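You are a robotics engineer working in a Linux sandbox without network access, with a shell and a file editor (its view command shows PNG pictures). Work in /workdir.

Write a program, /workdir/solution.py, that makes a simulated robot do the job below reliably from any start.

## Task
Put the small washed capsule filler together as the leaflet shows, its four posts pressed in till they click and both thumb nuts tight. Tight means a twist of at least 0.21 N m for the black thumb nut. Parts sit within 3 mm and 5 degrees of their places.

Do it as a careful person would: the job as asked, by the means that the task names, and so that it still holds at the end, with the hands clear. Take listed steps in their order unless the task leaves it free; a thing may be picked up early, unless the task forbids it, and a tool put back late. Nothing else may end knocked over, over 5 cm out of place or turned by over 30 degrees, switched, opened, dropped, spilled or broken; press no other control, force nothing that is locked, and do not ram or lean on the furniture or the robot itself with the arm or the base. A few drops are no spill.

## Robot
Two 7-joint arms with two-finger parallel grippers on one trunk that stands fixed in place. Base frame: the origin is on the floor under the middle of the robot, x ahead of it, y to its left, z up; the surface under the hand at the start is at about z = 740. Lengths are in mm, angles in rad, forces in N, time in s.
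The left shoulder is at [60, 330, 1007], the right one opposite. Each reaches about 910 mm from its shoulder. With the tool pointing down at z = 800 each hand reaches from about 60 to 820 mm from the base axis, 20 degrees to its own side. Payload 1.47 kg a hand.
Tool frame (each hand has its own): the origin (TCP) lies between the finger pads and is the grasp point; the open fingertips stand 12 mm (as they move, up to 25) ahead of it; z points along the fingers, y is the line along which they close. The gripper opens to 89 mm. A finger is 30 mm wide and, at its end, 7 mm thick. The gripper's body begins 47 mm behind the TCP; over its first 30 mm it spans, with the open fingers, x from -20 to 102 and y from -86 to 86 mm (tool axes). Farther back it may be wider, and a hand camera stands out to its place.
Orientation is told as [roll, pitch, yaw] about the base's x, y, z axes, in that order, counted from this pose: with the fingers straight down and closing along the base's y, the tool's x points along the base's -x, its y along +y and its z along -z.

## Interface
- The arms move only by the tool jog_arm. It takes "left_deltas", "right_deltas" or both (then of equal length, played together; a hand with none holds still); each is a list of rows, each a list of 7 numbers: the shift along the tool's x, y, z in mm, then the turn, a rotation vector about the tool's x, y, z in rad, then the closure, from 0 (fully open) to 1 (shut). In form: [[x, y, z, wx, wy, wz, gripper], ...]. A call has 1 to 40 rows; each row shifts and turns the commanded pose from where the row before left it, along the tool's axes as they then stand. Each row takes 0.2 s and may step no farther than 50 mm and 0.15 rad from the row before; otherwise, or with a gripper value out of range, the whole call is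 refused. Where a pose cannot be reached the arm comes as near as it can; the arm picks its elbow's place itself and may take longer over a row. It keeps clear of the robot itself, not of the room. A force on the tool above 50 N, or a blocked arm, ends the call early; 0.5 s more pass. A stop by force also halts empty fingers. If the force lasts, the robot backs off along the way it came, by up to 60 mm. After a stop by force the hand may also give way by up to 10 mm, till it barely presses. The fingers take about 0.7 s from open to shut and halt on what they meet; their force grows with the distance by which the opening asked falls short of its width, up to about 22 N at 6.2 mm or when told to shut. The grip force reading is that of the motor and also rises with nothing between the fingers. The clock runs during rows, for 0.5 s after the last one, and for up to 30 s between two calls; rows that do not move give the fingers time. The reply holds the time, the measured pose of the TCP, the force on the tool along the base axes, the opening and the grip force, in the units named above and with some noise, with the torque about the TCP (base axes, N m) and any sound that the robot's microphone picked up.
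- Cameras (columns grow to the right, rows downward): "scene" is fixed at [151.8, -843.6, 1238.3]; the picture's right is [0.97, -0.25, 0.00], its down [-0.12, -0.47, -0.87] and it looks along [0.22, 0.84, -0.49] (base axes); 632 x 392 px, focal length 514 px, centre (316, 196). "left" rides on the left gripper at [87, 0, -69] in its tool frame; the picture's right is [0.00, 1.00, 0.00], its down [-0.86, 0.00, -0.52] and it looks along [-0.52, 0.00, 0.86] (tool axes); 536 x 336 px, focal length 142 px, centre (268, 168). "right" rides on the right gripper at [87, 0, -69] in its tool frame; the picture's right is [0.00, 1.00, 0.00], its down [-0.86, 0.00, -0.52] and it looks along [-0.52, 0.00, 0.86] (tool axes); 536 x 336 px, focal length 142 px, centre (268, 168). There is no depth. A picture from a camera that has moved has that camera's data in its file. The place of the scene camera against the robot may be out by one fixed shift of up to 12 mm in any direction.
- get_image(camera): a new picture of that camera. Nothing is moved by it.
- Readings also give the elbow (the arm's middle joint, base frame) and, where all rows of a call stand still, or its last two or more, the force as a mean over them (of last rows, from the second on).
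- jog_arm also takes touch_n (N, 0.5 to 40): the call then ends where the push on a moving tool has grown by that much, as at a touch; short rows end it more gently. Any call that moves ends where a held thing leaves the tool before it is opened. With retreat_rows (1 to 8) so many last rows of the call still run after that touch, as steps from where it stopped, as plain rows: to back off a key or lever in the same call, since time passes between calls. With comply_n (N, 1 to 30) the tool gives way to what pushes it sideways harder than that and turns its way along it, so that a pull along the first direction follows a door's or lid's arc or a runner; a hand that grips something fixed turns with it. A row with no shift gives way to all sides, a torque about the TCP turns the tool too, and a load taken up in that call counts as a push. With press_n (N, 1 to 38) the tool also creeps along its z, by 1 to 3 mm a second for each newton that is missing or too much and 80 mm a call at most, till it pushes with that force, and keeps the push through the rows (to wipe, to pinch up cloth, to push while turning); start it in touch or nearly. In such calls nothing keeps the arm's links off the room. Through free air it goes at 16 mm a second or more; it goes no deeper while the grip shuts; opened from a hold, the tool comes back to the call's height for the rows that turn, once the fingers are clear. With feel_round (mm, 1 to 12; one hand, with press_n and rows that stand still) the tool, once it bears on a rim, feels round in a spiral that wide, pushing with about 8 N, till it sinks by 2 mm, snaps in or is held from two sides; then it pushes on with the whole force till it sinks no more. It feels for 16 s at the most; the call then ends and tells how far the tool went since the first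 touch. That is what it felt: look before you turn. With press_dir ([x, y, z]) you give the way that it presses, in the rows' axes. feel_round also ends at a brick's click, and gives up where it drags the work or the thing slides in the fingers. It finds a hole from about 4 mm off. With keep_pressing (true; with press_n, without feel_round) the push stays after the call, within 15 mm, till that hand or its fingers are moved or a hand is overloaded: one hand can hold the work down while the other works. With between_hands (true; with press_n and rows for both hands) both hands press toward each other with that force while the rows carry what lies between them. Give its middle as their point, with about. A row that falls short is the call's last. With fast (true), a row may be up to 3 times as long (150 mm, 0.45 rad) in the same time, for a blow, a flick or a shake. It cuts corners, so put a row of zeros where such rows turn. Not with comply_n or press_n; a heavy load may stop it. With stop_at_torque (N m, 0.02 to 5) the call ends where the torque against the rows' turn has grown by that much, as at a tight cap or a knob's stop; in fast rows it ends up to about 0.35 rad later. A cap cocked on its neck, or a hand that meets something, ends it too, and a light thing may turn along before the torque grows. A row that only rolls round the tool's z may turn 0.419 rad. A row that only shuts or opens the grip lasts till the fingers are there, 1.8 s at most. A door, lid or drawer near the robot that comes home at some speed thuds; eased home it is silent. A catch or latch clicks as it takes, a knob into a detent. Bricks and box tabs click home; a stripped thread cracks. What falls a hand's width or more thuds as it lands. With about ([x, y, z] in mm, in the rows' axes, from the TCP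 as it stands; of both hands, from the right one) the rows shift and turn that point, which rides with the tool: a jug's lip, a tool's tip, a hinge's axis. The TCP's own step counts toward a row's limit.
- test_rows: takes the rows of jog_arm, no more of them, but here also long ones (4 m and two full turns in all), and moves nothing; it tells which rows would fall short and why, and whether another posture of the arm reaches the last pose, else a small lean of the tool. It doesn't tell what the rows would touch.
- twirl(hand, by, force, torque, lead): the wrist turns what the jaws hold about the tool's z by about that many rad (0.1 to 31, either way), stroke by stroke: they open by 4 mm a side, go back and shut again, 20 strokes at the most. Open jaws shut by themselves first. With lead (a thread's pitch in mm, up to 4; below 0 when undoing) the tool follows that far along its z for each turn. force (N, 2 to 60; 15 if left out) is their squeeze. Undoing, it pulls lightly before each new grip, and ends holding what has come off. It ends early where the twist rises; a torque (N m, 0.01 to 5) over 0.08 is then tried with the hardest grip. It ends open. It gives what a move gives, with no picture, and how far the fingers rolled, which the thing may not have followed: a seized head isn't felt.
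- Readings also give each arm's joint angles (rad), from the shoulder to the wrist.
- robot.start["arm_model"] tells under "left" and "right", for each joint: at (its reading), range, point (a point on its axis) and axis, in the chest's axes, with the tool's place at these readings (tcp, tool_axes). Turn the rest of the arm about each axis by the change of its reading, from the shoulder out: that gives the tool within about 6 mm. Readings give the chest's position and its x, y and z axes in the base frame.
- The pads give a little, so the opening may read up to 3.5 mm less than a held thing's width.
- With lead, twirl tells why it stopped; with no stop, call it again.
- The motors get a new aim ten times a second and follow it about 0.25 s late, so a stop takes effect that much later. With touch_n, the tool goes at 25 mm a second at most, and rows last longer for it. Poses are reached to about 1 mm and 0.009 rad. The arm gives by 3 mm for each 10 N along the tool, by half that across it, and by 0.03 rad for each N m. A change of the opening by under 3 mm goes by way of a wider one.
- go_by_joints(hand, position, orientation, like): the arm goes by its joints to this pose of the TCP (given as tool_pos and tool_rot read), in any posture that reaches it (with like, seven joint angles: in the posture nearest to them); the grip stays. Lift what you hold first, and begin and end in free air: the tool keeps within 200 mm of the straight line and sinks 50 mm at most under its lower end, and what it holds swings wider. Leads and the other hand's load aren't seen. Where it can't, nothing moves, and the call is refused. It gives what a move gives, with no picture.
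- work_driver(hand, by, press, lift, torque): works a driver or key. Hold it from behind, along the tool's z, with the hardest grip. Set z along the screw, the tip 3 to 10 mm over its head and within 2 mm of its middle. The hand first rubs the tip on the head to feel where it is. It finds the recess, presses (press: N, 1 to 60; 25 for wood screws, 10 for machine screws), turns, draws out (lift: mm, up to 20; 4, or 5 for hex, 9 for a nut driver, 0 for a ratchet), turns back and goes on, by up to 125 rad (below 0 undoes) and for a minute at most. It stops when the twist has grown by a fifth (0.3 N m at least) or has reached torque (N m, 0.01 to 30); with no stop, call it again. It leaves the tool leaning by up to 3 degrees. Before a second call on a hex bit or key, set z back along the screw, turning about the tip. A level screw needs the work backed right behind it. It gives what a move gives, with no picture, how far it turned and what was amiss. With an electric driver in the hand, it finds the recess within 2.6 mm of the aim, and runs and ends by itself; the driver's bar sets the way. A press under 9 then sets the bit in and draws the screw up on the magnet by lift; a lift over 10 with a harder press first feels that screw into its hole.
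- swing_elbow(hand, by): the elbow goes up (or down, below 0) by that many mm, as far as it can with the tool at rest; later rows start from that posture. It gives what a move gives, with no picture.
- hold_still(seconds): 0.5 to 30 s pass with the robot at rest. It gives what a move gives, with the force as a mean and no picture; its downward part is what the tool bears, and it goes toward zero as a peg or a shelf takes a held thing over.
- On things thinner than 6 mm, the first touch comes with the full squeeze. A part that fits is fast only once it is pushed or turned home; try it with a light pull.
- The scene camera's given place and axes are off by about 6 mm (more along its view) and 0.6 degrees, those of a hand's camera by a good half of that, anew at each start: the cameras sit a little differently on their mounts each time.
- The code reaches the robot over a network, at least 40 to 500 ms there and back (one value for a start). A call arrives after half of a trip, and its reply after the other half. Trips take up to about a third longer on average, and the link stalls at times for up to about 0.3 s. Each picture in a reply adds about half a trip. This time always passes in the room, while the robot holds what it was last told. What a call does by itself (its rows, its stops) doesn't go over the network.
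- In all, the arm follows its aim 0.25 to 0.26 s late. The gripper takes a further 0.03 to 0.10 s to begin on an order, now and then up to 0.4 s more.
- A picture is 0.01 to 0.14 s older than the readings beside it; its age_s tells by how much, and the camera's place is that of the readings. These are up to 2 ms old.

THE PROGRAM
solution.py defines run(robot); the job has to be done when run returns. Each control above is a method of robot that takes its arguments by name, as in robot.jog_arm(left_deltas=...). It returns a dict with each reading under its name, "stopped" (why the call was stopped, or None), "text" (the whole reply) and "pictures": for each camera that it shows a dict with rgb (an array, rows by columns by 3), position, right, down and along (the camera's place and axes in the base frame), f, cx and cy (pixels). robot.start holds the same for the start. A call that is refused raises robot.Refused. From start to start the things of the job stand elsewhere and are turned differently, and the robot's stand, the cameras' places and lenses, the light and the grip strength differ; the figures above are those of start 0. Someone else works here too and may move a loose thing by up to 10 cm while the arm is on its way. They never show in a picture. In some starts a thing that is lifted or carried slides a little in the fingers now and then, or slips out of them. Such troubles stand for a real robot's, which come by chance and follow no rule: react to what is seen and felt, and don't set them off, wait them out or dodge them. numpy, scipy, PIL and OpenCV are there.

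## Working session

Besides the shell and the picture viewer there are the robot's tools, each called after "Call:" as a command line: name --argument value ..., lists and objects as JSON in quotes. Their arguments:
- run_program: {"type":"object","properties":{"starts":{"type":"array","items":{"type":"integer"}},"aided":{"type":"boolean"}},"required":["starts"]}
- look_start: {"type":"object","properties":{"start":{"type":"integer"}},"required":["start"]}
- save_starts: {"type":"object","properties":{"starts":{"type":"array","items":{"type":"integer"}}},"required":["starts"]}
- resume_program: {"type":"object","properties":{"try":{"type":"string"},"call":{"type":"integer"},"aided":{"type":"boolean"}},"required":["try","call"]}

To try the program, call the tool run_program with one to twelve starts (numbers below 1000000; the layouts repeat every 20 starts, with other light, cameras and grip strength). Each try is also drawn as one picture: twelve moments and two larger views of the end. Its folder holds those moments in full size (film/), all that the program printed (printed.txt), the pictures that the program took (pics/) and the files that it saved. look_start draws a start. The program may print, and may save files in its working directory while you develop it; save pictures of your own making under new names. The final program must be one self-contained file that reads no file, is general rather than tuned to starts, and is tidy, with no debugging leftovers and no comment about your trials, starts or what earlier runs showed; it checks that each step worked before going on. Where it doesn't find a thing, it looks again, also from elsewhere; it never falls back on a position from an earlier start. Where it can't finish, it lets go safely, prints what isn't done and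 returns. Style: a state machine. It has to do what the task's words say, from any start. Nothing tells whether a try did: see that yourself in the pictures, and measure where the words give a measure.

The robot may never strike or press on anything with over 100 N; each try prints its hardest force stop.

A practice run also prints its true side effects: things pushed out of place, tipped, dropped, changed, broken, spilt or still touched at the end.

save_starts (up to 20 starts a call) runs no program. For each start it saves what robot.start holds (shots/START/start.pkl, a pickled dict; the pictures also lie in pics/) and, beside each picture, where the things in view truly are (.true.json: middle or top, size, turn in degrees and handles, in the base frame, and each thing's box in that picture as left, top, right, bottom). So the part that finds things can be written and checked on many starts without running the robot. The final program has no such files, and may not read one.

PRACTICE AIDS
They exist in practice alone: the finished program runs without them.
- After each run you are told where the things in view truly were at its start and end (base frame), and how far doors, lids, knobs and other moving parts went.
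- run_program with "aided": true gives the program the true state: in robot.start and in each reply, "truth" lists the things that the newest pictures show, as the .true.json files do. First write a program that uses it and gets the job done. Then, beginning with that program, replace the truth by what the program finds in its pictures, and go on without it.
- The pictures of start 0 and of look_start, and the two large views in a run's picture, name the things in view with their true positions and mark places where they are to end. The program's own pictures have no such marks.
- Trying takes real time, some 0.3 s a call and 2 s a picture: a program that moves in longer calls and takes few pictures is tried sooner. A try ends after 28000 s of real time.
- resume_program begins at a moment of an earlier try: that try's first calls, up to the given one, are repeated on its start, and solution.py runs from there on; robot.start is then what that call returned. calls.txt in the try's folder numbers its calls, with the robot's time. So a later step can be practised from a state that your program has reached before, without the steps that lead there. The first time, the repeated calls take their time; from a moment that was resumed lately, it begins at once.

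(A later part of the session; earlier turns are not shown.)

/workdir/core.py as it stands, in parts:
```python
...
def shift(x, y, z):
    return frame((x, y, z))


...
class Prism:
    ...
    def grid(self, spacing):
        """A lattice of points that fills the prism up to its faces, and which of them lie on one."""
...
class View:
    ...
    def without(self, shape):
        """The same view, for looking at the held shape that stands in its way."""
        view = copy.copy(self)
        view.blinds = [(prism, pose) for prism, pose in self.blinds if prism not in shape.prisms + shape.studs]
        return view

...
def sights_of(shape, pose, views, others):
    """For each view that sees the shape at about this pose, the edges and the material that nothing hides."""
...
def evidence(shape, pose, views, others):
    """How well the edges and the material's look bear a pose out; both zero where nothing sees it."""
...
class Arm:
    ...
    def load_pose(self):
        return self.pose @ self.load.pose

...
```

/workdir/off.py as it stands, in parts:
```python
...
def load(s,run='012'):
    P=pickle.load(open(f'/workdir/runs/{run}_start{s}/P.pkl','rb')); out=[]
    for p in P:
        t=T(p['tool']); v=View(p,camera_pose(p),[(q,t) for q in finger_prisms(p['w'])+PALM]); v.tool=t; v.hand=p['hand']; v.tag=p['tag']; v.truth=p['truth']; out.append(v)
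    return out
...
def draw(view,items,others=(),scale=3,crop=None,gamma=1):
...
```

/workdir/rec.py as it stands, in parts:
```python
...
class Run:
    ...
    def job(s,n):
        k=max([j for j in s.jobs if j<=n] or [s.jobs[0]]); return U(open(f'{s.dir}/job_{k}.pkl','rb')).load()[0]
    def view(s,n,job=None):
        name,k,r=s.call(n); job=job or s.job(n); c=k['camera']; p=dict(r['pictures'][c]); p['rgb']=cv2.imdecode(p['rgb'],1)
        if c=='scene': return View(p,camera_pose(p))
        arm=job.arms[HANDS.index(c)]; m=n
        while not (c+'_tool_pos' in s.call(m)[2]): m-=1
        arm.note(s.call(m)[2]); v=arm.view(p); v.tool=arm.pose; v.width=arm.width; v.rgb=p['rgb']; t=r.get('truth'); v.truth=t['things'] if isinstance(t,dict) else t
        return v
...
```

```bash
cd /workdir && sed -n 1,300p src/i_job.py
```

```text
# ---------------------------------------------------------------- the job

class State(enum.Enum):
    FIND_BOARD = enum.auto()
    CALIBRATE = enum.auto()
    SURVEY = enum.auto()
    CHOOSE = enum.auto()
    SEARCH = enum.auto()
    APPROACH = enum.auto()
    PICK = enum.auto()
    CARRY = enum.auto()
    SEAT = enum.auto()
    PUSH_HOME = enum.auto()
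    CHECK = enum.auto()
    SET_DOWN = enum.auto()
    RUN_NUTS_DOWN = enum.auto()
    TIGHTEN = enum.auto()
    RECOVER = enum.auto()
    GIVE_UP = enum.auto()
    WITHDRAW = enum.auto()
    END = enum.auto()


TABLE_HEIGHT = 740.0
MOST_SETBACKS = 5
SURVEY_SPOTS = [(x * (-1) ** row - 30, y) for row, y in enumerate(range(-390, 251, 160)) for x in (-140, 0, 140)]
SEARCH_AREA = ((20, -20, 0), (235, 470))
# Along the plate that is looked at: the spot aimed at, and the wrist's winding and leans.
CALIBRATION_VIEWS = [(50, 0.3, 0.0, 0.3), (-50, 0.5, -0.25, 0.0), (0, 1.3, 0.35, -0.1), (45, 2.2, -0.35, 0.2),
                     (-30, 3.0, 0.0, 0.0)]
SURE = 0.9
BASE_PLAY = np.array([2.5, 2.5, 0.3, 0.002, 0.002, 0.025])
IN_PLACE = np.array([0.8, 0.8, 3, 0.01, 0.01, 0.01])
IN_HAND = np.array([0.7, 0.4, 4, 0.01, 0.03, 0.01])
IN_HAND_BROAD = np.array([3, 0.5, 4, 0.01, 0.06, 0.01])


class Job:
    """The state machine.  Each state is the method of its name, and returns the next state."""

    def __init__(self, robot):
        self.robot = robot
        self.arms = [Arm(robot, name) for name in HANDS]
        self.steps = leaflet_steps()
        self.bench = self.base = self.place = self.part = self.plan = self.aim = None
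        self.lost_at = self.doubted = None
        self.surveyed = self.direct = self.nuts_tight = False
        self.setbacks = self.misses = 0
        self.shunned = []

    def run(self, state=State.FIND_BOARD):
        while state is not State.END:
            try:
                state = getattr(self, state.name.lower())()
            except (Mishap, self.robot.Refused) as mishap:
                print(f"{state.name.lower()}: {mishap}")
                self.setbacks += 1
                if self.setbacks > MOST_SETBACKS + 2:
                    self.report()
                    return
                state = State.RECOVER

    @property
    def places(self):
        return [place for step in self.steps for place in step]

    def loose(self, shape):
        seated = [place.part for place in self.places]
        return [part for part in self.bench.of_shape(shape) if part not in seated]

    def use(self, arm):
        """Gives the work to this arm, once the other is out of its way."""
        if arm is not self.arm:
            self.arm.travel(self.arm.home, self.bench.room())
            self.arm = arm
        return arm

    # -- looking

    def look_from(self, eye, arms=None, like=None):
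        """A view from about this place, with whichever arm and turn of the wrist gets there most easily."""
        room, options = self.bench.room(), []
        for arm in arms or ([self.arm] if self.arm.load else self.arms):
            poses = [arm.viewpoint(eye, pointing_down((0, 0, 0), yaw), room) for yaw in np.arange(24) * PI / 12]
            costs = [arm.strain(pose) + 0.4 * abs(arm.winding(pose) - arm.winding(arm.pose if like is None else like))
                     + 0.02 * (placed(pose, arm.mount[:3, 3])[2] - eye[2]) + 2 * (arm is not self.arm) for pose in poses]
            options += [(costs[k], arm, poses[k]) for k in np.argsort(costs)[:9:3] if np.isfinite(costs[k])]
        for _, arm, pose in sorted(options, key=lambda option: option[0]):
            if self.use(arm).reaches(raised(pose, 30), pose):
                arm.travel(pose, room)
                return [arm.look()]
        return []

    def scout(self, spots, height):
        """Views from this high above the board over each of these spots."""
        z = self.bench.board.pose[2, 3] + BOARD_TOP + height
        return [view for spot in spots for view in self.look_from(np.array([spot[0], spot[1], z]))]

    def elsewhere(self):
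        """A level direction that is another one after each setback."""
        return about_z(2.4 * self.setbacks)[:3, 0]

    def survey_views(self):
        """Views of the whole bench; after each setback from somewhat other places."""
        aside = 70 * min(self.setbacks, 1) * self.elsewhere()
        spots = placed(self.bench.board.pose, [(x, y, 0) for x, y in SURVEY_SPOTS]) + aside
        return self.scout(spots if self.arm.side < 0 else spots[::-1], 180)

    def identify(self, shape, views, centre, half, floors, count):
        """Adds to the bench up to so many things of this shape; a doubtful one is first looked at from close by."""
        for thing in self.bench.search(shape, views, centre, half, floors, count + 3):
            if count > 0 and thing.merit > 0.6 * shape.faint and self.bench.could_lie(shape, thing.pose):
                self.bench.parts.append(thing)
                eye = thing.middle + (shape.size + 100) * UP
                sure = thing.merit > 1.3 * shape.faint
                count -= sure or self.bench.confirm(thing, self.look_from(eye) + self.look_from(eye + (-50, 40, 0)))

    def refit_base(self, views):
        """Follows the base, which stands loose and may have shifted, and with it all that is seated on it."""
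        seated = [self.base] + [place.part for place in self.places if place.part]
        plates = [place for place in self.places if place.part and place.shape.repeats]
        filler = stacked(tuple((place.shape, place.pose[2, 3]) for place in plates))
        others = self.bench.prisms(self.base, *(place.part for place in plates))

        def is_sure(fit):
            return fit.merit > (filler.faint if distance(fit.pose, self.base.pose) < 2 else SURE)

        seen = examine(filler, self.base.pose, views, others, BASE_PLAY)
        if not is_sure(seen):
            views = views + self.scout(placed(self.base.pose, [(0, -60, 0), (0, 60, 0)]), 240)
            seen = examine(filler, self.base.pose, views, others, 2 * BASE_PLAY)
        if not is_sure(seen):
            poses = likely_poses(filler, np.eye(4), views, self.base.middle, (150, 150), [self.base.pose[2, 3]], 3)
            poses = (pose for pose in poses if abs(heading(inv(self.base.pose) @ pose)) < PI / 2)
            seen = max([seen] + [examine(filler, pose, views, self.bench.prisms(*seated), BASE_PLAY)
                                 for pose in itertools.islice(poses, 6)], key=merit_of)
        if seen.merit < (0.7 if distance(seen.pose, self.base.pose) < 2 else 1) * filler.faint:
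            raise Mishap("the base is not to be seen")
        change = level_at(seen.pose, self.base.pose[2, 3]) @ inv(self.base.pose)
        for thing in seated:
            thing.pose = change @ thing.pose

    def look_at_place(self, place):
        """The part in a place as it shows from the hand and from above, and if it does not, from aside as well."""
        views = [self.arm.look()] + self.look_from(place.part.middle + 135 * UP)
        self.refit_base(views)
        for aside in (None, (-70, 50, 140), (-70, -50, 140)):
            views += self.look_from(place.part.middle + aside) if aside else []
            seen = examine(place.shape, place.part.pose, views, self.bench.prisms(place.part), IN_PLACE)
            if seen.merit > 0.7 * place.shape.faint:
                return seen
        return None

    def lies_in(self, place, part):
        off = placed(inv(self.base.pose @ place.pose), part.middle) - place.shape.middle
        return norm(off[:2]) < 3 and off[2] < place.slack and abs(part.pose[2, 2]) > np.cos(15 / (place.shape.size + 100))

    def settle_in(self, place, part):
        """Notes that a part is in its place."""
        part.pose, part.racked, place.part = self.base.pose @ place.pose, False, part
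        self.doubted, self.setbacks, self.misses, self.shunned = None, 0, 0, []
        print(f"{place.shape.name} in place")
        return State.CHOOSE

    # -- states: getting to know the bench

    def find_board(self):
        pictures = self.robot.start["pictures"]
        if self.setbacks:
            for arm in self.arms:
                arm.move(pointing_down((380 + 20 * self.setbacks, 190 * arm.side, 1080), 0.4 * arm.side))
            pictures = {name: self.robot.get_image(camera=name)["pictures"][name] for name in pictures}
        views = [View(pictures["scene"], camera_pose(pictures["scene"]))]
        views += [arm.view(pictures[arm.name]) for arm in self.arms]
        poses = likely_poses(KIT, np.eye(4), views, (450, 0), (400, 600), [TABLE_HEIGHT], cell=5)
        kits = [examine(KIT, pose, views, [], np.array((8, 8, 5, 0.003, 0.003, 0.04)))
                for pose in itertools.islice(poses, 1)]
        if not kits or kits[0].merit < KIT.faint:
            raise Mishap("the board with the parts is not to be seen")
        self.bench = Bench(level_at(kits[0].pose, TABLE_HEIGHT))
        return State.CALIBRATE

    def calibrate(self):
        """Finds each camera's true pose on its hand, from views of a plate."""
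        shape, racked = RACKED[(1, 0, 2)[self.setbacks % 3]]
        pose = self.bench.board.pose @ racked
        for arm in self.arms:
            arm.unwind()
        for arm in self.arms:
            room, views, tools = self.bench.room(), [], []
            for along, winding, roll, pitch in CALIBRATION_VIEWS:
                aim = placed(pose, (0, along, shape.prisms[0].high))
                yaw = arm.bearing(pointing_down(aim, 0)) + arm.side * winding
                attitude = about_z(yaw) @ about_y(pitch) @ about_x(arm.side * roll) @ DOWN
                target = arm.viewpoint(aim - 155 * turned(attitude, (-0.25, 0, 0.97)), attitude, room)
                target = room.over(target, arm.cloud(OPEN), 25)
                if self.use(arm).reaches(raised(target, 30), target):
                    arm.travel(target, room)
                    views.append(arm.look())
                    tools.append(arm.pose)
            if len(views) < 3:
                raise Mishap(f"the {arm.name} camera does not get over the {shape.name}")
            mount, fitted = fit_mount(shape, pose, views, tools, arm.mount)
            for view, tool in zip(views, tools):
                view.pose = tool @ mount
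            if evidence(shape, fitted, views, [])[0] < 0.4:
                raise Mishap(f"the {arm.name} camera's views of the {shape.name} do not agree")
            arm.mount, pose = mount, level_at(fitted, pose[2, 3])
        return State.SURVEY

    def survey(self):
        views = self.survey_views()
        self.bench.take_stock(views)
        centre, half = placed(self.bench.board.pose, SEARCH_AREA[0]), SEARCH_AREA[1]
        wanted = [BASE] + [place.shape for place in self.places]
        for shape in sorted(dict.fromkeys(wanted), key=lambda shape: -shape.size):
            missing = wanted.count(shape) - len(self.bench.of_shape(shape))
            if missing:
                self.identify(shape, views, centre, half, self.bench.ground, missing)
        if not self.bench.of_shape(BASE):
            raise Mishap("the base is not to be seen")
        self.base = self.bench.of_shape(BASE)[0]
        self.base.pose = level_at(self.base.pose, self.bench.board_top)
        self.surveyed, self.setbacks = True, 0
        return State.CHOOSE

    def search(self):
        """Looks for the part that is wanted: around where it was last, then over the whole bench."""
        shape = self.place.shape
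        known = len(self.loose(shape))
        if self.lost_at is not None:
            for ring in ([(-40, -60), (-40, 60)], [(80, 110), (80, -110), (-140, -130), (-140, 130)]):
                views = self.scout(self.lost_at[:2] + np.array(ring), 180) + (views if len(ring) > 2 else [])
                half = (45 * len(ring) + 50,) * 2
                self.identify(shape, views, self.lost_at, half, self.bench.floors(self.lost_at, half), 1)
                if len(self.loose(shape)) > known:
                    break
            self.lost_at = None
        if len(self.loose(shape)) == known:
            self.setbacks += 1
            centre, half = placed(self.bench.board.pose, SEARCH_AREA[0]), SEARCH_AREA[1]
            self.identify(shape, self.survey_views(), centre, half, self.bench.floors(centre, half), 1)
        if len(self.loose(shape)) == known and self.doubted:
            print(f"the {shape.name} was felt to go in, and shows nowhere else")
            self.bench.parts.append(self.doubted)
            return self.settle_in(self.place, self.doubted)
        return State.CHOOSE

    # -- states: one part after another

    def choose(self):
        """Takes up the leaflet's next step: its place farthest to a side first, with the part nearest to it."""
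        if self.setbacks > MOST_SETBACKS:
            return State.GIVE_UP
        if all(place.part for place in self.places if place.shape is NUT) and not self.nuts_tight:
            self.part = None
            return State.RUN_NUTS_DOWN
        step = next((step for step in self.steps if not all(place.part for place in step)), None)
        if step is None:
            return State.WITHDRAW
        self.place = max((place for place in step if not place.part),
                         key=lambda place: round(abs((self.base.pose @ place.pose)[1, 3]) / 30))
        loose = self.loose(self.place.shape)
        if not loose or self.lost_at is not None:
            return State.SEARCH
        self.part = min(loose, key=lambda part: norm(part.middle - (self.base.pose @ self.place.pose)[:3, 3]))
        return State.APPROACH

    def first_in_reach(self, plans):
        for plan in plans:
            if self.use(plan.arm).reaches(*(raised(end, height) for end in plan.ends for height in (100, 0, 100))):
                return plan
        return None

    def make_plan(self):
        """Plans the part's way to its place or, failing that, to a free spot from which there is such a way."""
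        part, shape, room = self.part, self.part.shape, self.bench.room(self.part)
        arms = sorted(self.arms, key=lambda arm: arm is not self.arm)
        goals = [self.base.pose @ self.place.pose @ symmetry for symmetry in shape.symmetries()[:shape.turns]]
        onward = Planner(shape, goals, self.place.drop, room)
        self.plan, self.direct = self.first_in_reach(onward.plans(part, arms, self.shunned)), True
        spots = (spot for spot in itertools.islice(free_spots(part, self.bench), 0, 900, 3)
                 if onward.plans(Thing(shape, spot), arms))
        for spot in itertools.islice(spots, 0 if self.plan else 8):
            turned_spots = [spot @ symmetry for symmetry in shape.symmetries()]
            plans = Planner(shape, turned_spots, 0, room).plans(part, arms, self.shunned)
            self.plan, self.direct = self.first_in_reach(plans[:4]), False
            if self.plan:
                break
        return self.plan

    def approach(self):
        """Goes over the part, looks at it twice, and plans the grasp by what that shows."""
        part, room = self.part, self.bench.room()
        eye = part.middle + (0.5 * part.shape.size + 115) * UP
        if self.make_plan():
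            self.arm.closure = closure_for(max(self.plan.opening, 40))
            views = self.look_from(eye, [self.arm], self.plan.grasp)
            self.arm.travel(room.over(self.plan.grasp, self.arm.cloud(self.arm.width), 18), room)
```

```bash
cd /workdir && sed -n 301,600p src/i_job.py; cat dev_tail.py rec.py L ed.py
```

```text
            views.append(self.arm.look())
        else:
            views = self.look_from(eye) + self.look_from(eye + 60 * self.elsewhere())
        looker = self.arm
        if not self.bench.confirm(part, views):
            print(f"the {part.shape.name} is no longer where it was")
            self.lost_at = part.middle
            self.setbacks += 1
            return State.CHOOSE
        if self.doubted and self.lies_in(self.place, part):
            return self.settle_in(self.place, part)
        self.doubted = None
        if not self.make_plan():
            raise Mishap(f"the {part.shape.name} cannot be taken as it lies")
        return State.PICK if self.arm is looker else State.APPROACH

    def pick(self):
        arm, part, plan = self.arm, self.part, self.plan
        held = inv(plan.hold.grip)
        depth = tip_depth(plan.hold.width) - placed(held, part.shape.skin)[:, 2].min()
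        before = plan.grasp @ shift(0, 0, -depth - 8)
        arm.travel(before, self.bench.room(), plan.opening)
        arm.settle(before, (0, 0, 20), within=0.7)
        self.shunned.append(plan.grasp)
        if not arm.probe(plan.grasp, touch=4, step=3):
            arm.settle(plan.grasp, (0, 0, 20), within=1.0)
        elif distance(arm.pose, plan.grasp) > 3:
            raise Mishap(f"the fingers met something above the {part.shape.name}")
        elif plan.hold is not PINCH:
            arm.move(raised(arm.pose, 0.7))
        if plan.hold is PINCH:
            arm.press_down(2)
        arm.shut()
        if not -4.5 < arm.width - plan.hold.width < 3:
            arm.open_to(plan.opening)
            part.racked = False
            raise Mishap(f"the fingers did not get hold of the {part.shape.name}")
        x, _, z = (inv(arm.pose) @ plan.grasp)[:3, 3]
        arm.load = Thing(part.shape, shift(x, 0, z) @ held)
        self.bench.parts.remove(part)
        self.aim = inv(self.base.pose) @ plan.goal
        arm.move(raised(arm.pose, 27), step=7)
        return State.CARRY if self.direct else State.SET_DOWN

    def tool_for(self, z):
        """The tool's pose that has the load over its place, with the load's underside at this height in the base."""
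        return self.base.pose @ moved_to(self.aim, (*self.aim[:2, 3], z)) @ inv(self.arm.load.pose)

    def load_height(self):
        return (inv(self.base.pose) @ self.arm.load_pose)[2, 3]

    def refit_load(self, view):
        """Finds how a plate lies in the fingers by now."""
        arm, shape = self.arm, self.arm.load.shape
        spread = IN_HAND_BROAD if shape.turns == 2 else IN_HAND
        seen = examine(shape, arm.load_pose, [view.without(shape)], [], spread, arm.pose)
        if shape.turns == 2 and seen.merit > max(shape.faint, 0.7):
            arm.load.pose = inv(arm.pose) @ seen.pose

    def carry(self):
        """Brings the part near its place, and there sees afresh how it is held and where the base stands."""
        arm, room = self.arm, self.bench.room()
        aside = turned(self.base.pose, (-100 if arm.load.shape.repeats else 0, 0, 0))
        hover = shift(*aside) @ self.tool_for(self.place.entry + 25)
        if (hover @ arm.mount)[2, 2] > -0.6:
            self.refit_base(self.look_from(self.base.middle + 170 * UP))
            return State.SEAT
        arm.travel(room.over(hover, arm.cloud(arm.width), 14), room)
        view = arm.look()
        self.refit_load(view)
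        self.refit_base([view])
        return State.SEAT

    def seat(self):
        """Lowers the part onto what guides it and lets it go.  Where it sticks it is pushed, then felt into its way."""
        arm, place = self.arm, self.place
        self.line_up()
        arm.clicked = False
        for _ in range(4):
            way = self.load_height() - self.aim[2, 3] + (1 if place.drop < 8 else 0)
            if way <= 0 or not arm.probe(raised(arm.pose, -way), place.touch) or self.is_down():
                break
            if not (self.sinks(rows=5) or self.sinks(rows=3, feel_round=4)):
                raise Mishap(f"the {place.shape.name} does not find its way")
            if self.is_down():
                break
        else:
            raise Mishap(f"the {place.shape.name} does not go in")
        if place.shape is POST and not arm.clicked:
            arm.press_down(13)
        self.let_go()
        return State.PUSH_HOME if place.shape is POST and not arm.clicked else State.CHECK

    def is_down(self):
        return self.arm.clicked or self.load_height() - self.place.pose[2, 3] < self.place.drop

    def sinks(self, **how):
        """Presses the load down, and tells whether that got it any further."""
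        before = self.load_height()
        self.arm.press_down(self.place.touch + 2, **how)
        return self.is_down() or before - self.load_height() > 2

    def let_go(self):
        """Leaves the load in the place."""
        self.arm.open_to(self.plan.release)
        self.place.part, self.part = Thing(self.place.shape, self.base.pose @ self.place.pose), None
        self.bench.parts.append(self.place.part)
        self.rise(35)

    def line_up(self):
        """Brings the load right over what guides it.  If it touches early, it has slid down in the fingers."""
        arm, entry = self.arm, self.place.entry
        arm.travel(self.tool_for(entry + 22), self.bench.room())
        if arm.probe(self.tool_for(entry + 4), self.place.touch, step=4):
            slid = inv(arm.pose) @ raised(arm.load_pose, entry - self.load_height())
            arm.load.pose = slid
            arm.move(self.tool_for(entry + 4), step=5)
        arm.settle(self.tool_for(entry + 4), arm.load.pose[:3, 3])

    def push_home(self):
        """Presses a post that has not clicked yet with the shut fingertips."""
        arm, post = self.arm, self.place.part
        top = placed(post.pose, (0, 0, POST.height))
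        seated = pointing_down(top + tip_depth(0) * UP, heading(arm.pose @ DOWN))
        arm.shut()
        arm.travel(raised(seated, 25), self.bench.room())
        arm.settle(raised(seated, 25))
        touched = arm.probe(raised(seated, -3), touch=3)
        if touched and not arm.clicked and arm.pose[2, 3] < seated[2, 3] + 8:
            arm.press_down(22)
        home = arm.clicked or (touched and arm.pose[2, 3] < seated[2, 3] + 0.5)
        self.rise(35)
        if not home:
            self.part, self.place.part = post, None
            raise Mishap("the post does not click in")
        return State.CHECK

    def rise(self, margin=15):
        """Goes straight up until all of the hand is over the skyline, slowly at first."""
        arm = self.arm
        clear = self.bench.room().over(arm.pose, arm.cloud(arm.width), margin)
        slow = raised(arm.pose, min(distance(arm.pose, clear), 40))
        if not arm.jog(arm.rows(arm.route([slow], 8))):
            arm.wait()
        arm.move(clear, step=25)

    def check(self):
        """Looks whether the part is in its place.  For a post, the click has told."""
        place, part = self.place, self.place.part
        seen = part if place.shape is POST else self.look_at_place(place)
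        if seen and self.lies_in(place, seen):
            return self.settle_in(place, part)
        self.doubted, place.part = part, None
        raise Mishap(f"the {place.shape.name} does not show in its place")

    def set_down(self):
        """Puts the load on the free spot planned for it, or else back where it was taken, to take it afresh."""
        arm = self.arm
        goal = self.part.pose if self.direct or self.misses else self.plan.goal
        arm.travel(raised(goal, 30) @ inv(arm.load.pose), self.bench.room())
        arm.probe(raised(goal, 15) @ inv(arm.load.pose), touch=3, step=4)
        arm.settle(raised(goal, 15) @ inv(arm.load.pose), arm.load.pose[:3, 3])
        arm.probe(raised(arm.pose, -25), touch=3)
        self.part.pose, self.part.racked = goal, self.part.racked and goal is self.part.pose
        arm.open_to(self.plan.release)
        self.bench.parts.append(self.part)
        self.rise()
        self.setbacks, self.misses = self.setbacks + 1, 0
        return State.CHOOSE

    # -- states: the thumb nuts

    def over_nut(self, place):
        """Goes over a nut on its stud, sees how high it sits, and returns the tool's pose for turning it."""
        nut, room = place.part, self.bench.room()
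        grips = [(arm, nut.pose @ about_z(yaw) @ SCREWING.grip) for arm in self.arms for yaw in np.arange(24) * PI / 12]
        grips.sort(key=lambda entry: entry[0].strain(entry[1]) + 0.2 * (entry[0] is not self.arm)
                   + 0.1 * abs(entry[0].winding(entry[1]) - PI))
        grip = next((grip for arm, grip in grips[::6] if self.use(arm).reaches(raised(grip, 80), grip)), None)
        if grip is None:
            raise Mishap("a thumb nut is out of reach")
        turn = inv(nut.pose) @ grip
        self.arm.travel(raised(grip, 60), room, SCREWING.width + 12)
        seen = self.look_at_place(place)
        if seen is None:
            self.part, place.part = nut, None
            raise Mishap("a thumb nut is not on its stud")
        nut.pose = raised(nut.pose, seen.middle[2] - nut.middle[2])
        return nut.pose @ turn

    def take_nut(self, grip):
        self.arm.travel(raised(grip, 22), self.bench.room(), SCREWING.width + 10)
        self.arm.settle(raised(grip, 22), within=1.0)
        if self.arm.probe(grip, touch=4, step=3):
            raise Mishap("the fingers met something above a thumb nut")
        self.arm.settle(grip)

    def nut_gap(self, place):
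        return (inv(self.base.pose) @ place.part.pose)[2, 3] - NUT_SEAT

    def run_nuts_down(self):
        """Both nuts go nearly down first: one alone would lever the long plate up at its other end."""
        for place in (place for place in self.places if place.shape is NUT):
            for _ in range(3):
                grip = self.over_nut(place)
                if self.nut_gap(place) < 2.2:
                    break
                self.take_nut(grip)
                sunk = self.arm.spin(2 * PI * (self.nut_gap(place) - 1) / THREAD_PITCH, SCREWING.width + 10)
                place.part.pose = raised(place.part.pose, -sunk)
                self.rise()
            else:
                raise Mishap("a thumb nut does not run down")
        return State.TIGHTEN

    def tighten(self):
        """Tightens the nuts by turns, until one of them is found still tight after the other."""
        nuts = [place for place in self.places if place.shape is NUT][::-1]
        for count, place in enumerate(nuts * 3):
            self.take_nut(self.over_nut(place))
            turned_by = self.arm.tighten(TIGHT)
            place.part.pose = self.base.pose @ moved_to(place.pose, (*place.pose[:2, 3], NUT_SEAT))
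            self.rise()
            if count >= 2 and turned_by < 0.8:
                print("thumb nuts tight")
                self.nuts_tight, self.setbacks = True, 0
                return State.CHOOSE
        raise Mishap("the thumb nuts do not stay tight")

    # -- states: mishaps and the end

    def recover(self):
        arm = self.arm
        if not self.surveyed:
            return State.FIND_BOARD if self.setbacks <= MOST_SETBACKS else State.WITHDRAW
        if arm.load and arm.width < 3:
            last_seen = Thing(arm.load.shape, arm.load_pose).middle
            if norm((last_seen - self.part.middle)[:2]) < 10:
                self.bench.parts.append(self.part)
            else:
                self.lost_at = last_seen
            self.misses = 0
            arm.open_to(40)
        if arm.load and arm.probe(raised(arm.pose, 12), touch=3) and self.load_height() < self.place.entry + 2:
            print(f"the {self.place.shape.name} is caught on what guides it")
            self.let_go()
            return State.CHECK
        self.rise()
        if self.setbacks > MOST_SETBACKS:
            return State.GIVE_UP
        if arm.load:
            self.misses += 1
            return State.CARRY if self.direct and self.misses < 3 else State.SET_DOWN
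        return State.CHOOSE

    def give_up(self):
        return State.SET_DOWN if self.arm.load else State.WITHDRAW

    def withdraw(self):
        if self.bench:
            self.arm.travel(self.arm.home, self.bench.room(), OPEN)
        self.report()
        return State.END

    def report(self):
        left = [place.shape.name for place in self.places if not place.part] + ["tightening"] * (not self.nuts_tight)
        print("not done: " + ", ".join(left) if left else "the filler is together")


def run(robot):
    Job(robot).run()


# ================================================================ development only
import pickle as _pk, os as _os, time as _tm, json as _js, io as _io, traceback as _tb, re as _re
np.set_printoptions(suppress=True, linewidth=220, precision=2)
_SH = {s.name: s for s in list(globals().values()) if isinstance(s, Shape)}
_LOG = [None]; _N = [0]; _T = [0.0]; _TRUTH = {}
def _log(*a):
    if _LOG[0]: print(f'[{_N[0]} {_T[0]:.0f}s]', *a, file=_LOG[0], flush=True)
class _P(_pk.Pickler):
    def persistent_id(s, o):
        if isinstance(o, Shape): return ('shape', o.name)
        if isinstance(o, _Rec): return ('robot', '')
        if isinstance(o, type) and o.__module__ == __name__: return ('class', o.__name__)
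        return None
class _U(_pk.Unpickler):
    def persistent_load(s, i): return _SH[i[1]] if i[0] == 'shape' else globals()[i[1]] if i[0] == 'class' else s.robot
class _Rec:
    def __init__(s, robot):
        s.r = robot; s.Refused = robot.Refused; s.start = robot.start; s.f = open('rec.pkl', 'wb'); s.keep('start', {}, robot.start)
    def keep(s, name, k, r):
        r = dict(r); r['pictures'] = {c: {**p, 'rgb': cv2.imencode('.png', p['rgb'])[1]} for c, p in (r.get('pictures') or {}).items()}; r.pop('text', None)
        _pk.dump((name, k, r), s.f); s.f.flush()
    def __getattr__(s, name):
        def call(**k):
            _N[0] += 1
            r = getattr(s.r, name)(**k); s.keep(name, k, r); _T[0] = r.get('time', _T[0]) or _T[0]
            if name == 'get_image':
                t = r.get('truth'); _TRUTH['t'] = t['things'] if isinstance(t, dict) else t
            elif name == 'test_rows':
                if 'every row is in reach' not in r: _log('   test', r.get('text', '')[:160].replace('\n', ' '))
            else:
                h = k.get('hand') or ('left' if 'left_deltas' in k else 'right'); rows = np.array(k.get(h + '_deltas', [[0] * 7]))
                ex = {a: b for a, b in k.items() if not a.endswith('deltas') and a != 'press_dir'}
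                xt = {a: str(b)[:90] for a, b in r.items() if b and not a.startswith(('left', 'right', 'chest', 'text', 'pictures', 'time', 'arm_model', 'truth', 'stopped in', 'stops so'))}
                _log('   ', name[:3], h[0], len(rows), ex or '', np.array(r[h + '_tool_pos']), np.array(r[h + '_tool_rot']), 'F', np.array(r[h + '_force']), 'M', r[h + '_moment'][2], 'w', r[h + '_grip_width'], xt or '')
            return r
        return call
_NAME = {SPRING:'coil spring',NUT:'black thumb nut',TAMPER:'small blue tamper',GUARD_FRAME:'small guard frame',EJECTOR:'ejector plate',POST:'guide post',WASHER:'steel washer',CARD:'white scraper card',MIDDLE_PLATE:'small middle plate',CAPPING_PLATE:'small capping plate',LONG_PLATE:'long hole plate'}
def _err(t):
    c = [x for x in _TRUTH.get('t') or [] if x['name'] == _NAME.get(t.shape)]
    if not c: return ''
    x = min(c, key=lambda x: norm(t.middle - x['centre'])); return f"err{t.middle - x['centre']} true tilt {x['tilt']}" if norm(t.middle - x['centre']) < 25 else ''
def _say(t): return f'{t.shape.name} m{t.merit:.2f} {t.middle} yaw{np.degrees(heading(t.pose)):.1f} tilt{np.degrees(tilt(t.pose)):.1f} {_err(t)}'
def _wrap(cls, name, after):
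    f = getattr(cls, name)
    def g(s, *a, **k):
        b = after(s, a, None, None); r = f(s, *a, **k); after(s, a, r, b if b is not None else 0); return r
    setattr(cls, name, g)
def _state(name):
    f = getattr(Job, name)
    def g(s):
        if name in ('choose', 'tighten', 'search', 'pick', 'carry') and _LOG[0]:
            with open(f'job_{_N[0]}.pkl', 'wb') as o: _P(o).dump((s, name))
        _log(name.upper(), s.place.shape.name if s.place else '', f'cpu{_tm.process_time():.0f}')
        try: return f(s)
        except Mishap as m: _log('MISHAP', m); raise
    setattr(Job, name, g)
for _s in State:
    if _s is not State.END: _state(_s.name.lower())
_wrap(Bench, 'take_stock', lambda s, a, r, b: b is None or _log('  stock', s.board.pose[:3, 3], 'leaflet', s.leaflet.pose[:3, 3], round(heading(s.leaflet.pose), 2), ' '.join(f'{p.shape.name[:3]}{p.merit:.2f}' for p in s.parts)))
_wrap(Bench, 'search', lambda s, a, r, b: b is None or [_log('  cand', _say(t)) for t in r])
_wrap(Bench, 'confirm', lambda s, a, r, b: b is None or _log('  confirm', r, _say(a[0])))
_wrap(Job, 'make_plan', lambda s, a, r, b: b is None or (s.plan is None and not _log('  plan NONE')) or _log('  plan', s.plan.arm.name, 'direct' if s.direct else 'VIA', 'hold', HOLDS[s.part.shape].index(s.plan.hold), 'open', s.plan.opening, s.plan.release, 'wind', np.array([s.plan.arm.winding(p) for p in (s.plan.grasp, s.plan.goal @ s.plan.hold.grip)]), 'goal', s.plan.goal[:3, 3]))
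_wrap(Job, 'refit_base', lambda s, a, r, b: s.base.pose if b is None else _log('  base', s.base.pose[:3, 3], round(np.degrees(heading(s.base.pose)), 2), 'moved', round(distance(b, s.base.pose), 1), f'm{_M[0].merit:.2f}'))
_wrap(Job, 'refit_load', lambda s, a, r, b: s.arm.load.pose if b is None else _log('  load shift', placed(s.arm.load.pose, s.arm.load.shape.middle) - placed(b, s.arm.load.shape.middle), np.degrees(turn_of(s.arm.load.pose @ inv(b))), _say(_M[0]), '| before', _err(Thing(s.arm.load.shape, s.arm.pose @ b))))
_wrap(Job, 'look_at_place', lambda s, a, r, b: b is None or _log('  seen', r is not None, _say(_M[0]), 'off', _M[0].middle - a[0].part.middle))
_M = [None]; _examine = examine
def examine(*a, **k):
    _M[0] = _examine(*a, **k); return _M[0]
def run(robot):
    _LOG[0] = open('log.txt', 'w'); rec = _Rec(robot); job = None; state = State.FIND_BOARD
    if robot.start['time'] > 0:
        path = open('/workdir/resume.txt').read().strip(); u = _U(open(path, 'rb')); u.robot = rec; job, name = u.load(); state = State[name.upper()]
        _N[0] = int(_re.findall(r'job_(\d+)', path)[0])
        for p, q in zip(job.places, [q for st in leaflet_steps() for q in st]): p.pose, p.entry, p.drop, p.touch, p.slack = q.pose, q.entry, q.drop, q.touch, q.slack
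        rec.start = {**robot.start, "pictures": {h: dict(position=[0,0,0], right=[1,0,0], down=[0,1,0], along=[0,0,1]) for h in HANDS}}
        rec.start.update({k: v for k, v in _pk.load(open("/workdir/shots/0/start.pkl", "rb")).items() if k not in rec.start})
        for a, b in vars(Job(rec)).items(): vars(job).setdefault(a, b)
        for arm in job.arms:
            for a, b in vars(Arm(rec, arm.name)).items(): vars(arm).setdefault(a, b)
        if job.plan: job.plan.hold = min(HOLDS[job.place.shape], key=lambda h: np.abs(h.grip - job.plan.hold.grip).sum())
    import builtins; out = []
    globals()['print'] = lambda *a, **k: builtins.print(*a, **k) if 'file' in k else (out.append(a[0]), _log('>>', *a))
    try: (job or Job(rec)).run(state)
    except Exception: _log(_tb.format_exc()); out.append(_tb.format_exc()[-300:])
    builtins.print(f'{sum("in place" in o for o in out)} placed, {_T[0]:.0f}s;', '; '.join(o for o in out if 'in place' not in o)[-500:])
# offline access to recorded runs
import pickle, glob, re, sys, numpy as np, cv2, core
from core import *
from off import draw
from viz import grid
np.set_printoptions(suppress=True,linewidth=200,precision=2)
SH={s.name:s for s in vars(core).values() if isinstance(s,Shape)}
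core.Arm.clicked=False; core.Job.doubted=None
class U(pickle.Unpickler):
    def persistent_load(s,i): return SH[i[1]] if i[0]=='shape' else getattr(core,i[1]) if i[0]=='class' else None
class Run:
    def __init__(s,name):
        s.dir=glob.glob(f'/workdir/runs/{name}')[0]; s.calls=[]; f=open(s.dir+'/rec.pkl','rb')
        while True:
            try: s.calls.append(pickle.load(f))
            except Exception: break
        s.log=open(s.dir+'/log.txt').read().splitlines()
        m=re.match(r'\[(\d+)',s.log[0]); s.first=int(m.group(1))
        s.jobs=sorted(int(re.findall(r'job_(\d+)',p)[0]) for p in glob.glob(s.dir+'/job_*.pkl'))
    def call(s,n): return s.calls[n-s.first]
    def job(s,n):
        k=max([j for j in s.jobs if j<=n] or [s.jobs[0]]); return U(open(f'{s.dir}/job_{k}.pkl','rb')).load()[0]
    def view(s,n,job=None):
        name,k,r=s.call(n); job=job or s.job(n); c=k['camera']; p=dict(r['pictures'][c]); p['rgb']=cv2.imdecode(p['rgb'],1)
        if c=='scene': return View(p,camera_pose(p))
        arm=job.arms[HANDS.index(c)]; m=n
        while not (c+'_tool_pos' in s.call(m)[2]): m-=1
        arm.note(s.call(m)[2]); v=arm.view(p); v.tool=arm.pose; v.width=arm.width; v.rgb=p['rgb']; t=r.get('truth'); v.truth=t['things'] if isinstance(t,dict) else t
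        return v
    def images(s): return [i+s.first for i,c in enumerate(s.calls) if c[0]=='get_image']
    def lines(s,pat): return [(int(re.match(r'\[(\d+)',l).group(1)),l) for l in s.log if re.search(pat,l) and l.startswith('[')]
def crop(v,p,r=28,s=6,gamma=1):
    u=np.clip(v.project(np.array(p,float)).round().astype(int),0,np.array(v.rgb.shape[1::-1])); im=cv2.copyMakeBorder(v.rgb,r,r,r,r,cv2.BORDER_CONSTANT)
    return 255*(cv2.resize(im[u[1]:u[1]+2*r,u[0]:u[0]+2*r],None,fx=s,fy=s,interpolation=cv2.INTER_CUBIC)/255)**gamma
#!/bin/sh
# L run [from] [to] [pattern to drop]
awk -v a="${2:-0}" -v b="${3:-99999}" '{n=substr($1,2)+0; if ($1 !~ /^\[/ || (n>=a && n<=b)) print}' /workdir/runs/$1/log.txt | grep -v "${4:-zzzz}" | sed 's/  */ /g; s/\[ /[/g; s/ \]/]/g; s/stopped in row/row/; s/the force on the tool changed by as much as was asked.*/TOUCH/; s/ true tilt/ tt/g; s/ cpu[0-9]*//' | cut -c1-200
def sub(path, old, new):
    path='/workdir/'+path; s=open(path).read(); assert s.count(old)==1, (path, s.count(old), old); open(path,'w').write(s.replace(old,new))
def between(path, a, b, new):
    path='/workdir/'+path; s=open(path).read(); assert s.count(a)==1, (path, s.count(a), a); i=s.index(a); j=s.index(b,i) if b else len(s); open(path,'w').write(s[:i]+new+s[j:])
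```

```bash
cd /workdir && for s in 0 11; do echo == $s; grep -n "long plate" runs/018_start$s/log.txt | head -20 | cut -c1-150; done
```

```text
== 0
405:[391 562s] APPROACH long plate cpu169
409:[397 567s]   confirm True long plate m1.70 [284.9    9.93 770.  ] yaw-0.0 tilt0.0 err[-0.1  -0.07  0.  ] true tilt 0
411:[398 567s] PICK long plate cpu171
419:[405 578s] CARRY long plate cpu171
421:[407 579s]   load shift [-13.06  -0.11  -0.24] [-0.09  0.36  0.09] long plate m1.60 [343.49  -0.33 874.34] yaw179.9 tilt0.4 err[ -0.51 -13.33   0.
423:[407 579s] SEAT long plate cpu172
430:[413 606s] MISHAP the long plate does not find its way
431:[413 606s] >> seat: the long plate does not find its way
432:[413 606s] RECOVER long plate cpu172
436:[416 609s] CARRY long plate cpu172
438:[418 610s]   load shift [-0.04 -0.02 -0.16] [ 0.09 -0.08  0.03] long plate m1.56 [345.36   7.05 875.56] yaw179.5 tilt0.4 err[ -0.64 -12.95   0.56]
440:[418 610s] SEAT long plate cpu172
450:[427 638s] MISHAP the long plate does not find its way
451:[427 638s] >> seat: the long plate does not find its way
452:[427 638s] RECOVER long plate cpu172
454:[428 639s] >> the long plate is caught on what guides it
458:[431 642s] CHECK long plate cpu173
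464:[441 650s] RECOVER long plate cpu189
465:[441 650s] CHOOSE long plate cpu190
== 11
445:[419 750s] APPROACH long plate cpu190
449:[425 756s]   confirm True long plate m1.75 [385.21  10.22 770.  ] yaw0.0 tilt0.0 err[0.21 0.22 0.  ] true tilt 0
451:[426 756s] PICK long plate cpu191
457:[431 767s] CARRY long plate cpu191
459:[433 769s]   load shift [-12.76   0.17  -0.19] [-0.21  0.15 -0.29] long plate m1.54 [445.26  -1.81 876.91] yaw-179.3 tilt0.4 err[  0.26 -12.81  -0
461:[433 769s] SEAT long plate cpu192
468:[439 796s] MISHAP the long plate does not find its way
469:[439 796s] >> seat: the long plate does not find its way
470:[439 796s] RECOVER long plate cpu192
474:[442 800s] CARRY long plate cpu192
476:[444 802s]   load shift [26.03 -0.12 -0.24] [ 0.09 -0.43  0.14] long plate m1.58 [446.28  34.87 877.09] yaw-179.7 tilt0.5 err[ 0.28 12.87  0.09] t
478:[444 802s] SEAT long plate cpu192
490:[455 836s] MISHAP the long plate does not find its way
491:[455 836s] >> seat: the long plate does not find its way
492:[455 836s] RECOVER long plate cpu193
494:[456 837s] >> the long plate is caught on what guides it
498:[459 841s] CHECK long plate cpu193
504:[469 851s] RECOVER long plate cpu209
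505:[469 851s] CHOOSE long plate cpu209
```

```bash
cd /workdir && export OMP_NUM_THREADS=1 && cat > t9.py <<'E'
from rec import *
ims=[]
for run,n in (('018_start0',407),('018_start11',433)):
    R=Run(run); J=R.job(n); v=R.view(n,J); arm=J.arm; sh=arm.load.shape
    w=v.without(sh)
    for d in (-26,-13,0,13,26):
        p=arm.load_pose@shift(0,d,0); print(run,d,evidence(sh,p,[w],[]), [len(s.points) for s in sights_of(sh,p,[w],[])])
    ims.append(draw(v,[(sh,arm.load_pose)]))
grid(ims,'v/a.png',1,1)
E
python t9.py; ./L 018_start15 60 200 | grep -v "jog\|test" | head -70
```

```text
018_start0 -26 (np.float64(0.5226757051839548), np.float64(0.9430908560752869)) [290]
018_start0 -13 (np.float64(0.6135887100602607), np.float64(0.8329469561576843)) [287]
018_start0 0 (np.float64(0.7717426048884244), np.float64(0.7113391757011414)) [289]
018_start0 13 (np.float64(0.6163779845286822), np.float64(0.9514844417572021)) [297]
018_start0 26 (np.float64(0.5438862185208637), np.float64(0.7910336256027222)) [287]
018_start11 -26 (np.float64(0.5182991382572445), np.float64(0.8652011156082153)) [297]
018_start11 -13 (np.float64(0.5845600965575739), np.float64(0.8667548298835754)) [301]
018_start11 0 (np.float64(0.7542083207711946), np.float64(0.752608597278595)) [307]
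018_start11 13 (np.float64(0.5940589798908056), np.float64(0.9483289122581482)) [308]
018_start11 26 (np.float64(0.520776420468978), np.float64(0.6919078826904297)) [303]
[78 82s] stock [384.86 9.75 740.] leaflet [633.5 8.66 746.56] -0.19 bas1.43 lon1.63 mid1.66 cap1.57 eje1.10 gua1.31 scr0.41 pos0.84 pos0.78 pos0.78 pos0.71 was0.67 was0.73
[78 82s] cand tamper m1.18 [539.04 -319.51 766.93] yaw73.2 tilt25.2 err[-0.96 -0.51 0.93] tt 26
[78 82s] cand tamper m0.47 [204.76 -248.19 765.41] yaw-0.0 tilt1.1 
[78 82s] cand tamper m0.46 [204.94 -87.7 765.53] yaw-0.1 tilt0.4 
[78 82s] cand tamper m0.44 [204.87 -159.83 765.15] yaw-0.1 tilt1.4 
[78 82s] cand thumb nut m1.25 [375.46 -351.81 748.13] yaw17.8 tilt0.0 err[-0.54 0.19 0.13] tt 0
[78 82s] cand thumb nut m1.11 [357.04 20.86 760.01] yaw-15.2 tilt0.0 err[0.04 -0.14 0.01] tt 0
[78 82s] cand thumb nut m0.64 [169.45 -344.05 753.67] yaw90.0 tilt90.0 
[78 82s] cand thumb nut m0.63 [169. -213.87 748.25] yaw14.2 tilt0.1 
[78 82s] cand thumb nut m0.60 [168.01 -194.58 748.15] yaw13.9 tilt0.1 
[78 82s] cand spring m1.32 [209.32 -199.86 750.03] yaw0.2 tilt0.2 err[0.32 0.14 0.03] tt 0
[78 82s] cand spring m1.28 [287.02 -347.3 750.13] yaw7.6 tilt0.1 
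[78 82s] cand spring m1.00 [539.72 -121.57 762.35] yaw3.3 tilt0.0 err[-0.28 -0.57 0.35] tt 0
[78 82s] cand spring m0.94 [408.1 -322.59 747.51] yaw90.9 tilt90.0 err[0.1 0.41 0.51] tt 90
[78 82s] cand spring m0.76 [395.07 -234.82 762.01] yaw-2.7 tilt0.1 
[78 82s] cand spring m0.59 [217.88 -38.42 750.01] yaw9.1 tilt0.1 
[78 82s] cand spring m0.43 [217.88 -108.55 759.5] yaw90.9 tilt90.0 
[85 120s] cand spring m1.16 [408.3 -322.39 747.5] yaw93.3 tilt90.0 err[0.3 0.61 0.5] tt 90
[85 120s] confirm True spring m1.16 [408.31 -322.39 747.51] yaw93.2 tilt90.1 err[0.31 0.61 0.51] tt 90
[85 120s] CHOOSE
[85 120s] APPROACH post
[86 120s] plan right direct hold 0 open 24 18 wind [1.6 1.58] goal [462.95 79.66 758.2]
[91 125s] confirm True post m0.86 [344.67 -155.2 795.5] yaw-0.1 tilt0.0 err[-0.33 -0.2 0.5] tt 0
[92 125s] plan right direct hold 0 open 24 18 wind [1.6 1.58] goal [462.95 79.66 758.2]
[92 125s] PICK post
[99 136s] CARRY post
[101 138s] load shift [0. 0. 0.] [0. 0. 0.] post m0.27 [462.11 79.64 826.76] yaw-45.0 tilt5.1 err[0.11 -0.36 -12.24] tt 0 | before err[0.02 -0.12 0.4] tt 0
[101 138s] base [444.74 9.98 752.] -0.14 moved 0.3 m1.40
[101 138s] SEAT post
[108 150s] CHECK post
[108 150s] >> post in place
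[108 150s] CHOOSE post
[108 150s] APPROACH post
[109 150s] plan right direct hold 0 open 24 18 wind [1.49 1.37] goal [426.91 80.03 758.2]
[114 156s] confirm True post m0.73 [344.62 -195.2 795.5] yaw-0.1 tilt0.0 err[-0.38 -0.2 0.5] tt 0
[115 156s] plan right direct hold 0 open 24 18 wind [1.49 1.37] goal [426.91 80.03 758.2]
[115 156s] PICK post
[124 169s] CARRY post
[125 171s] MISHAP the post left the fingers
[125 171s] >> carry: the post left the fingers
[125 171s] RECOVER post
[126 172s] CHOOSE post
[126 172s] SEARCH post
[132 177s] cand post m1.10 [505.08 87.29 781.49] yaw10.0 tilt105.4 
[132 177s] cand post m0.79 [356.65 35.77 798.71] yaw4.8 tilt8.0 
[132 177s] cand post m0.67 [412.17 126.78 806.84] yaw-16.4 tilt95.6 
[132 177s] cand post m0.64 [462.82 32.3 805.57] yaw89.6 tilt96.3 
[132 177s] CHOOSE post
[132 177s] APPROACH post
[133 177s] plan right VIA hold 4 open 24 18 wind [3.69 2.32] goal [344.78 -108.7 756.74]
[139 196s] cand post m0.28 [518.2 55.68 793.76] yaw-1.8 tilt13.5 
[139 196s] confirm False post m1.10 [505.08 87.29 781.49] yaw10.0 tilt105.4 
[139 196s] >> the post is no longer where it was
[139 196s] CHOOSE post
[139 196s] SEARCH post
[146 205s] cand post m0.99 [494.39 163.5 787.38] yaw-1.2 tilt10.7 
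[146 205s] cand post m0.72 [517.23 19.27 815.6] yaw-67.9 tilt105.5 
[146 205s] cand post m0.59 [469.81 137.52 814.39] yaw-0.9 tilt2.3 
[146 205s] cand post m0.52 [537.97 -22.89 775.97] yaw-102.5 tilt102.2 
[146 205s] CHOOSE post
[146 205s] APPROACH post
[147 205s] plan right direct hold 0 open 24 18 wind [3.76 3.72] goal [426.91 80.03 758.2]
[152 216s] cand post m0.38 [497.86 165.04 814.03] yaw-0.0 tilt3.2 
[152 216s] confirm True post m0.38 [497.86 165.04 814.03] yaw-0.0 tilt3.2 
[153 216s] plan right direct hold 0 open 24 18 wind [3.75 3.72] goal [426.91 80.03 758.2]
[153 216s] PICK post
[160 231s] MISHAP the fingers did not get hold of the post
[160 231s] >> pick: the fingers did not get hold of the post
[160 231s] RECOVER post
[162 233s] CHOOSE post
```

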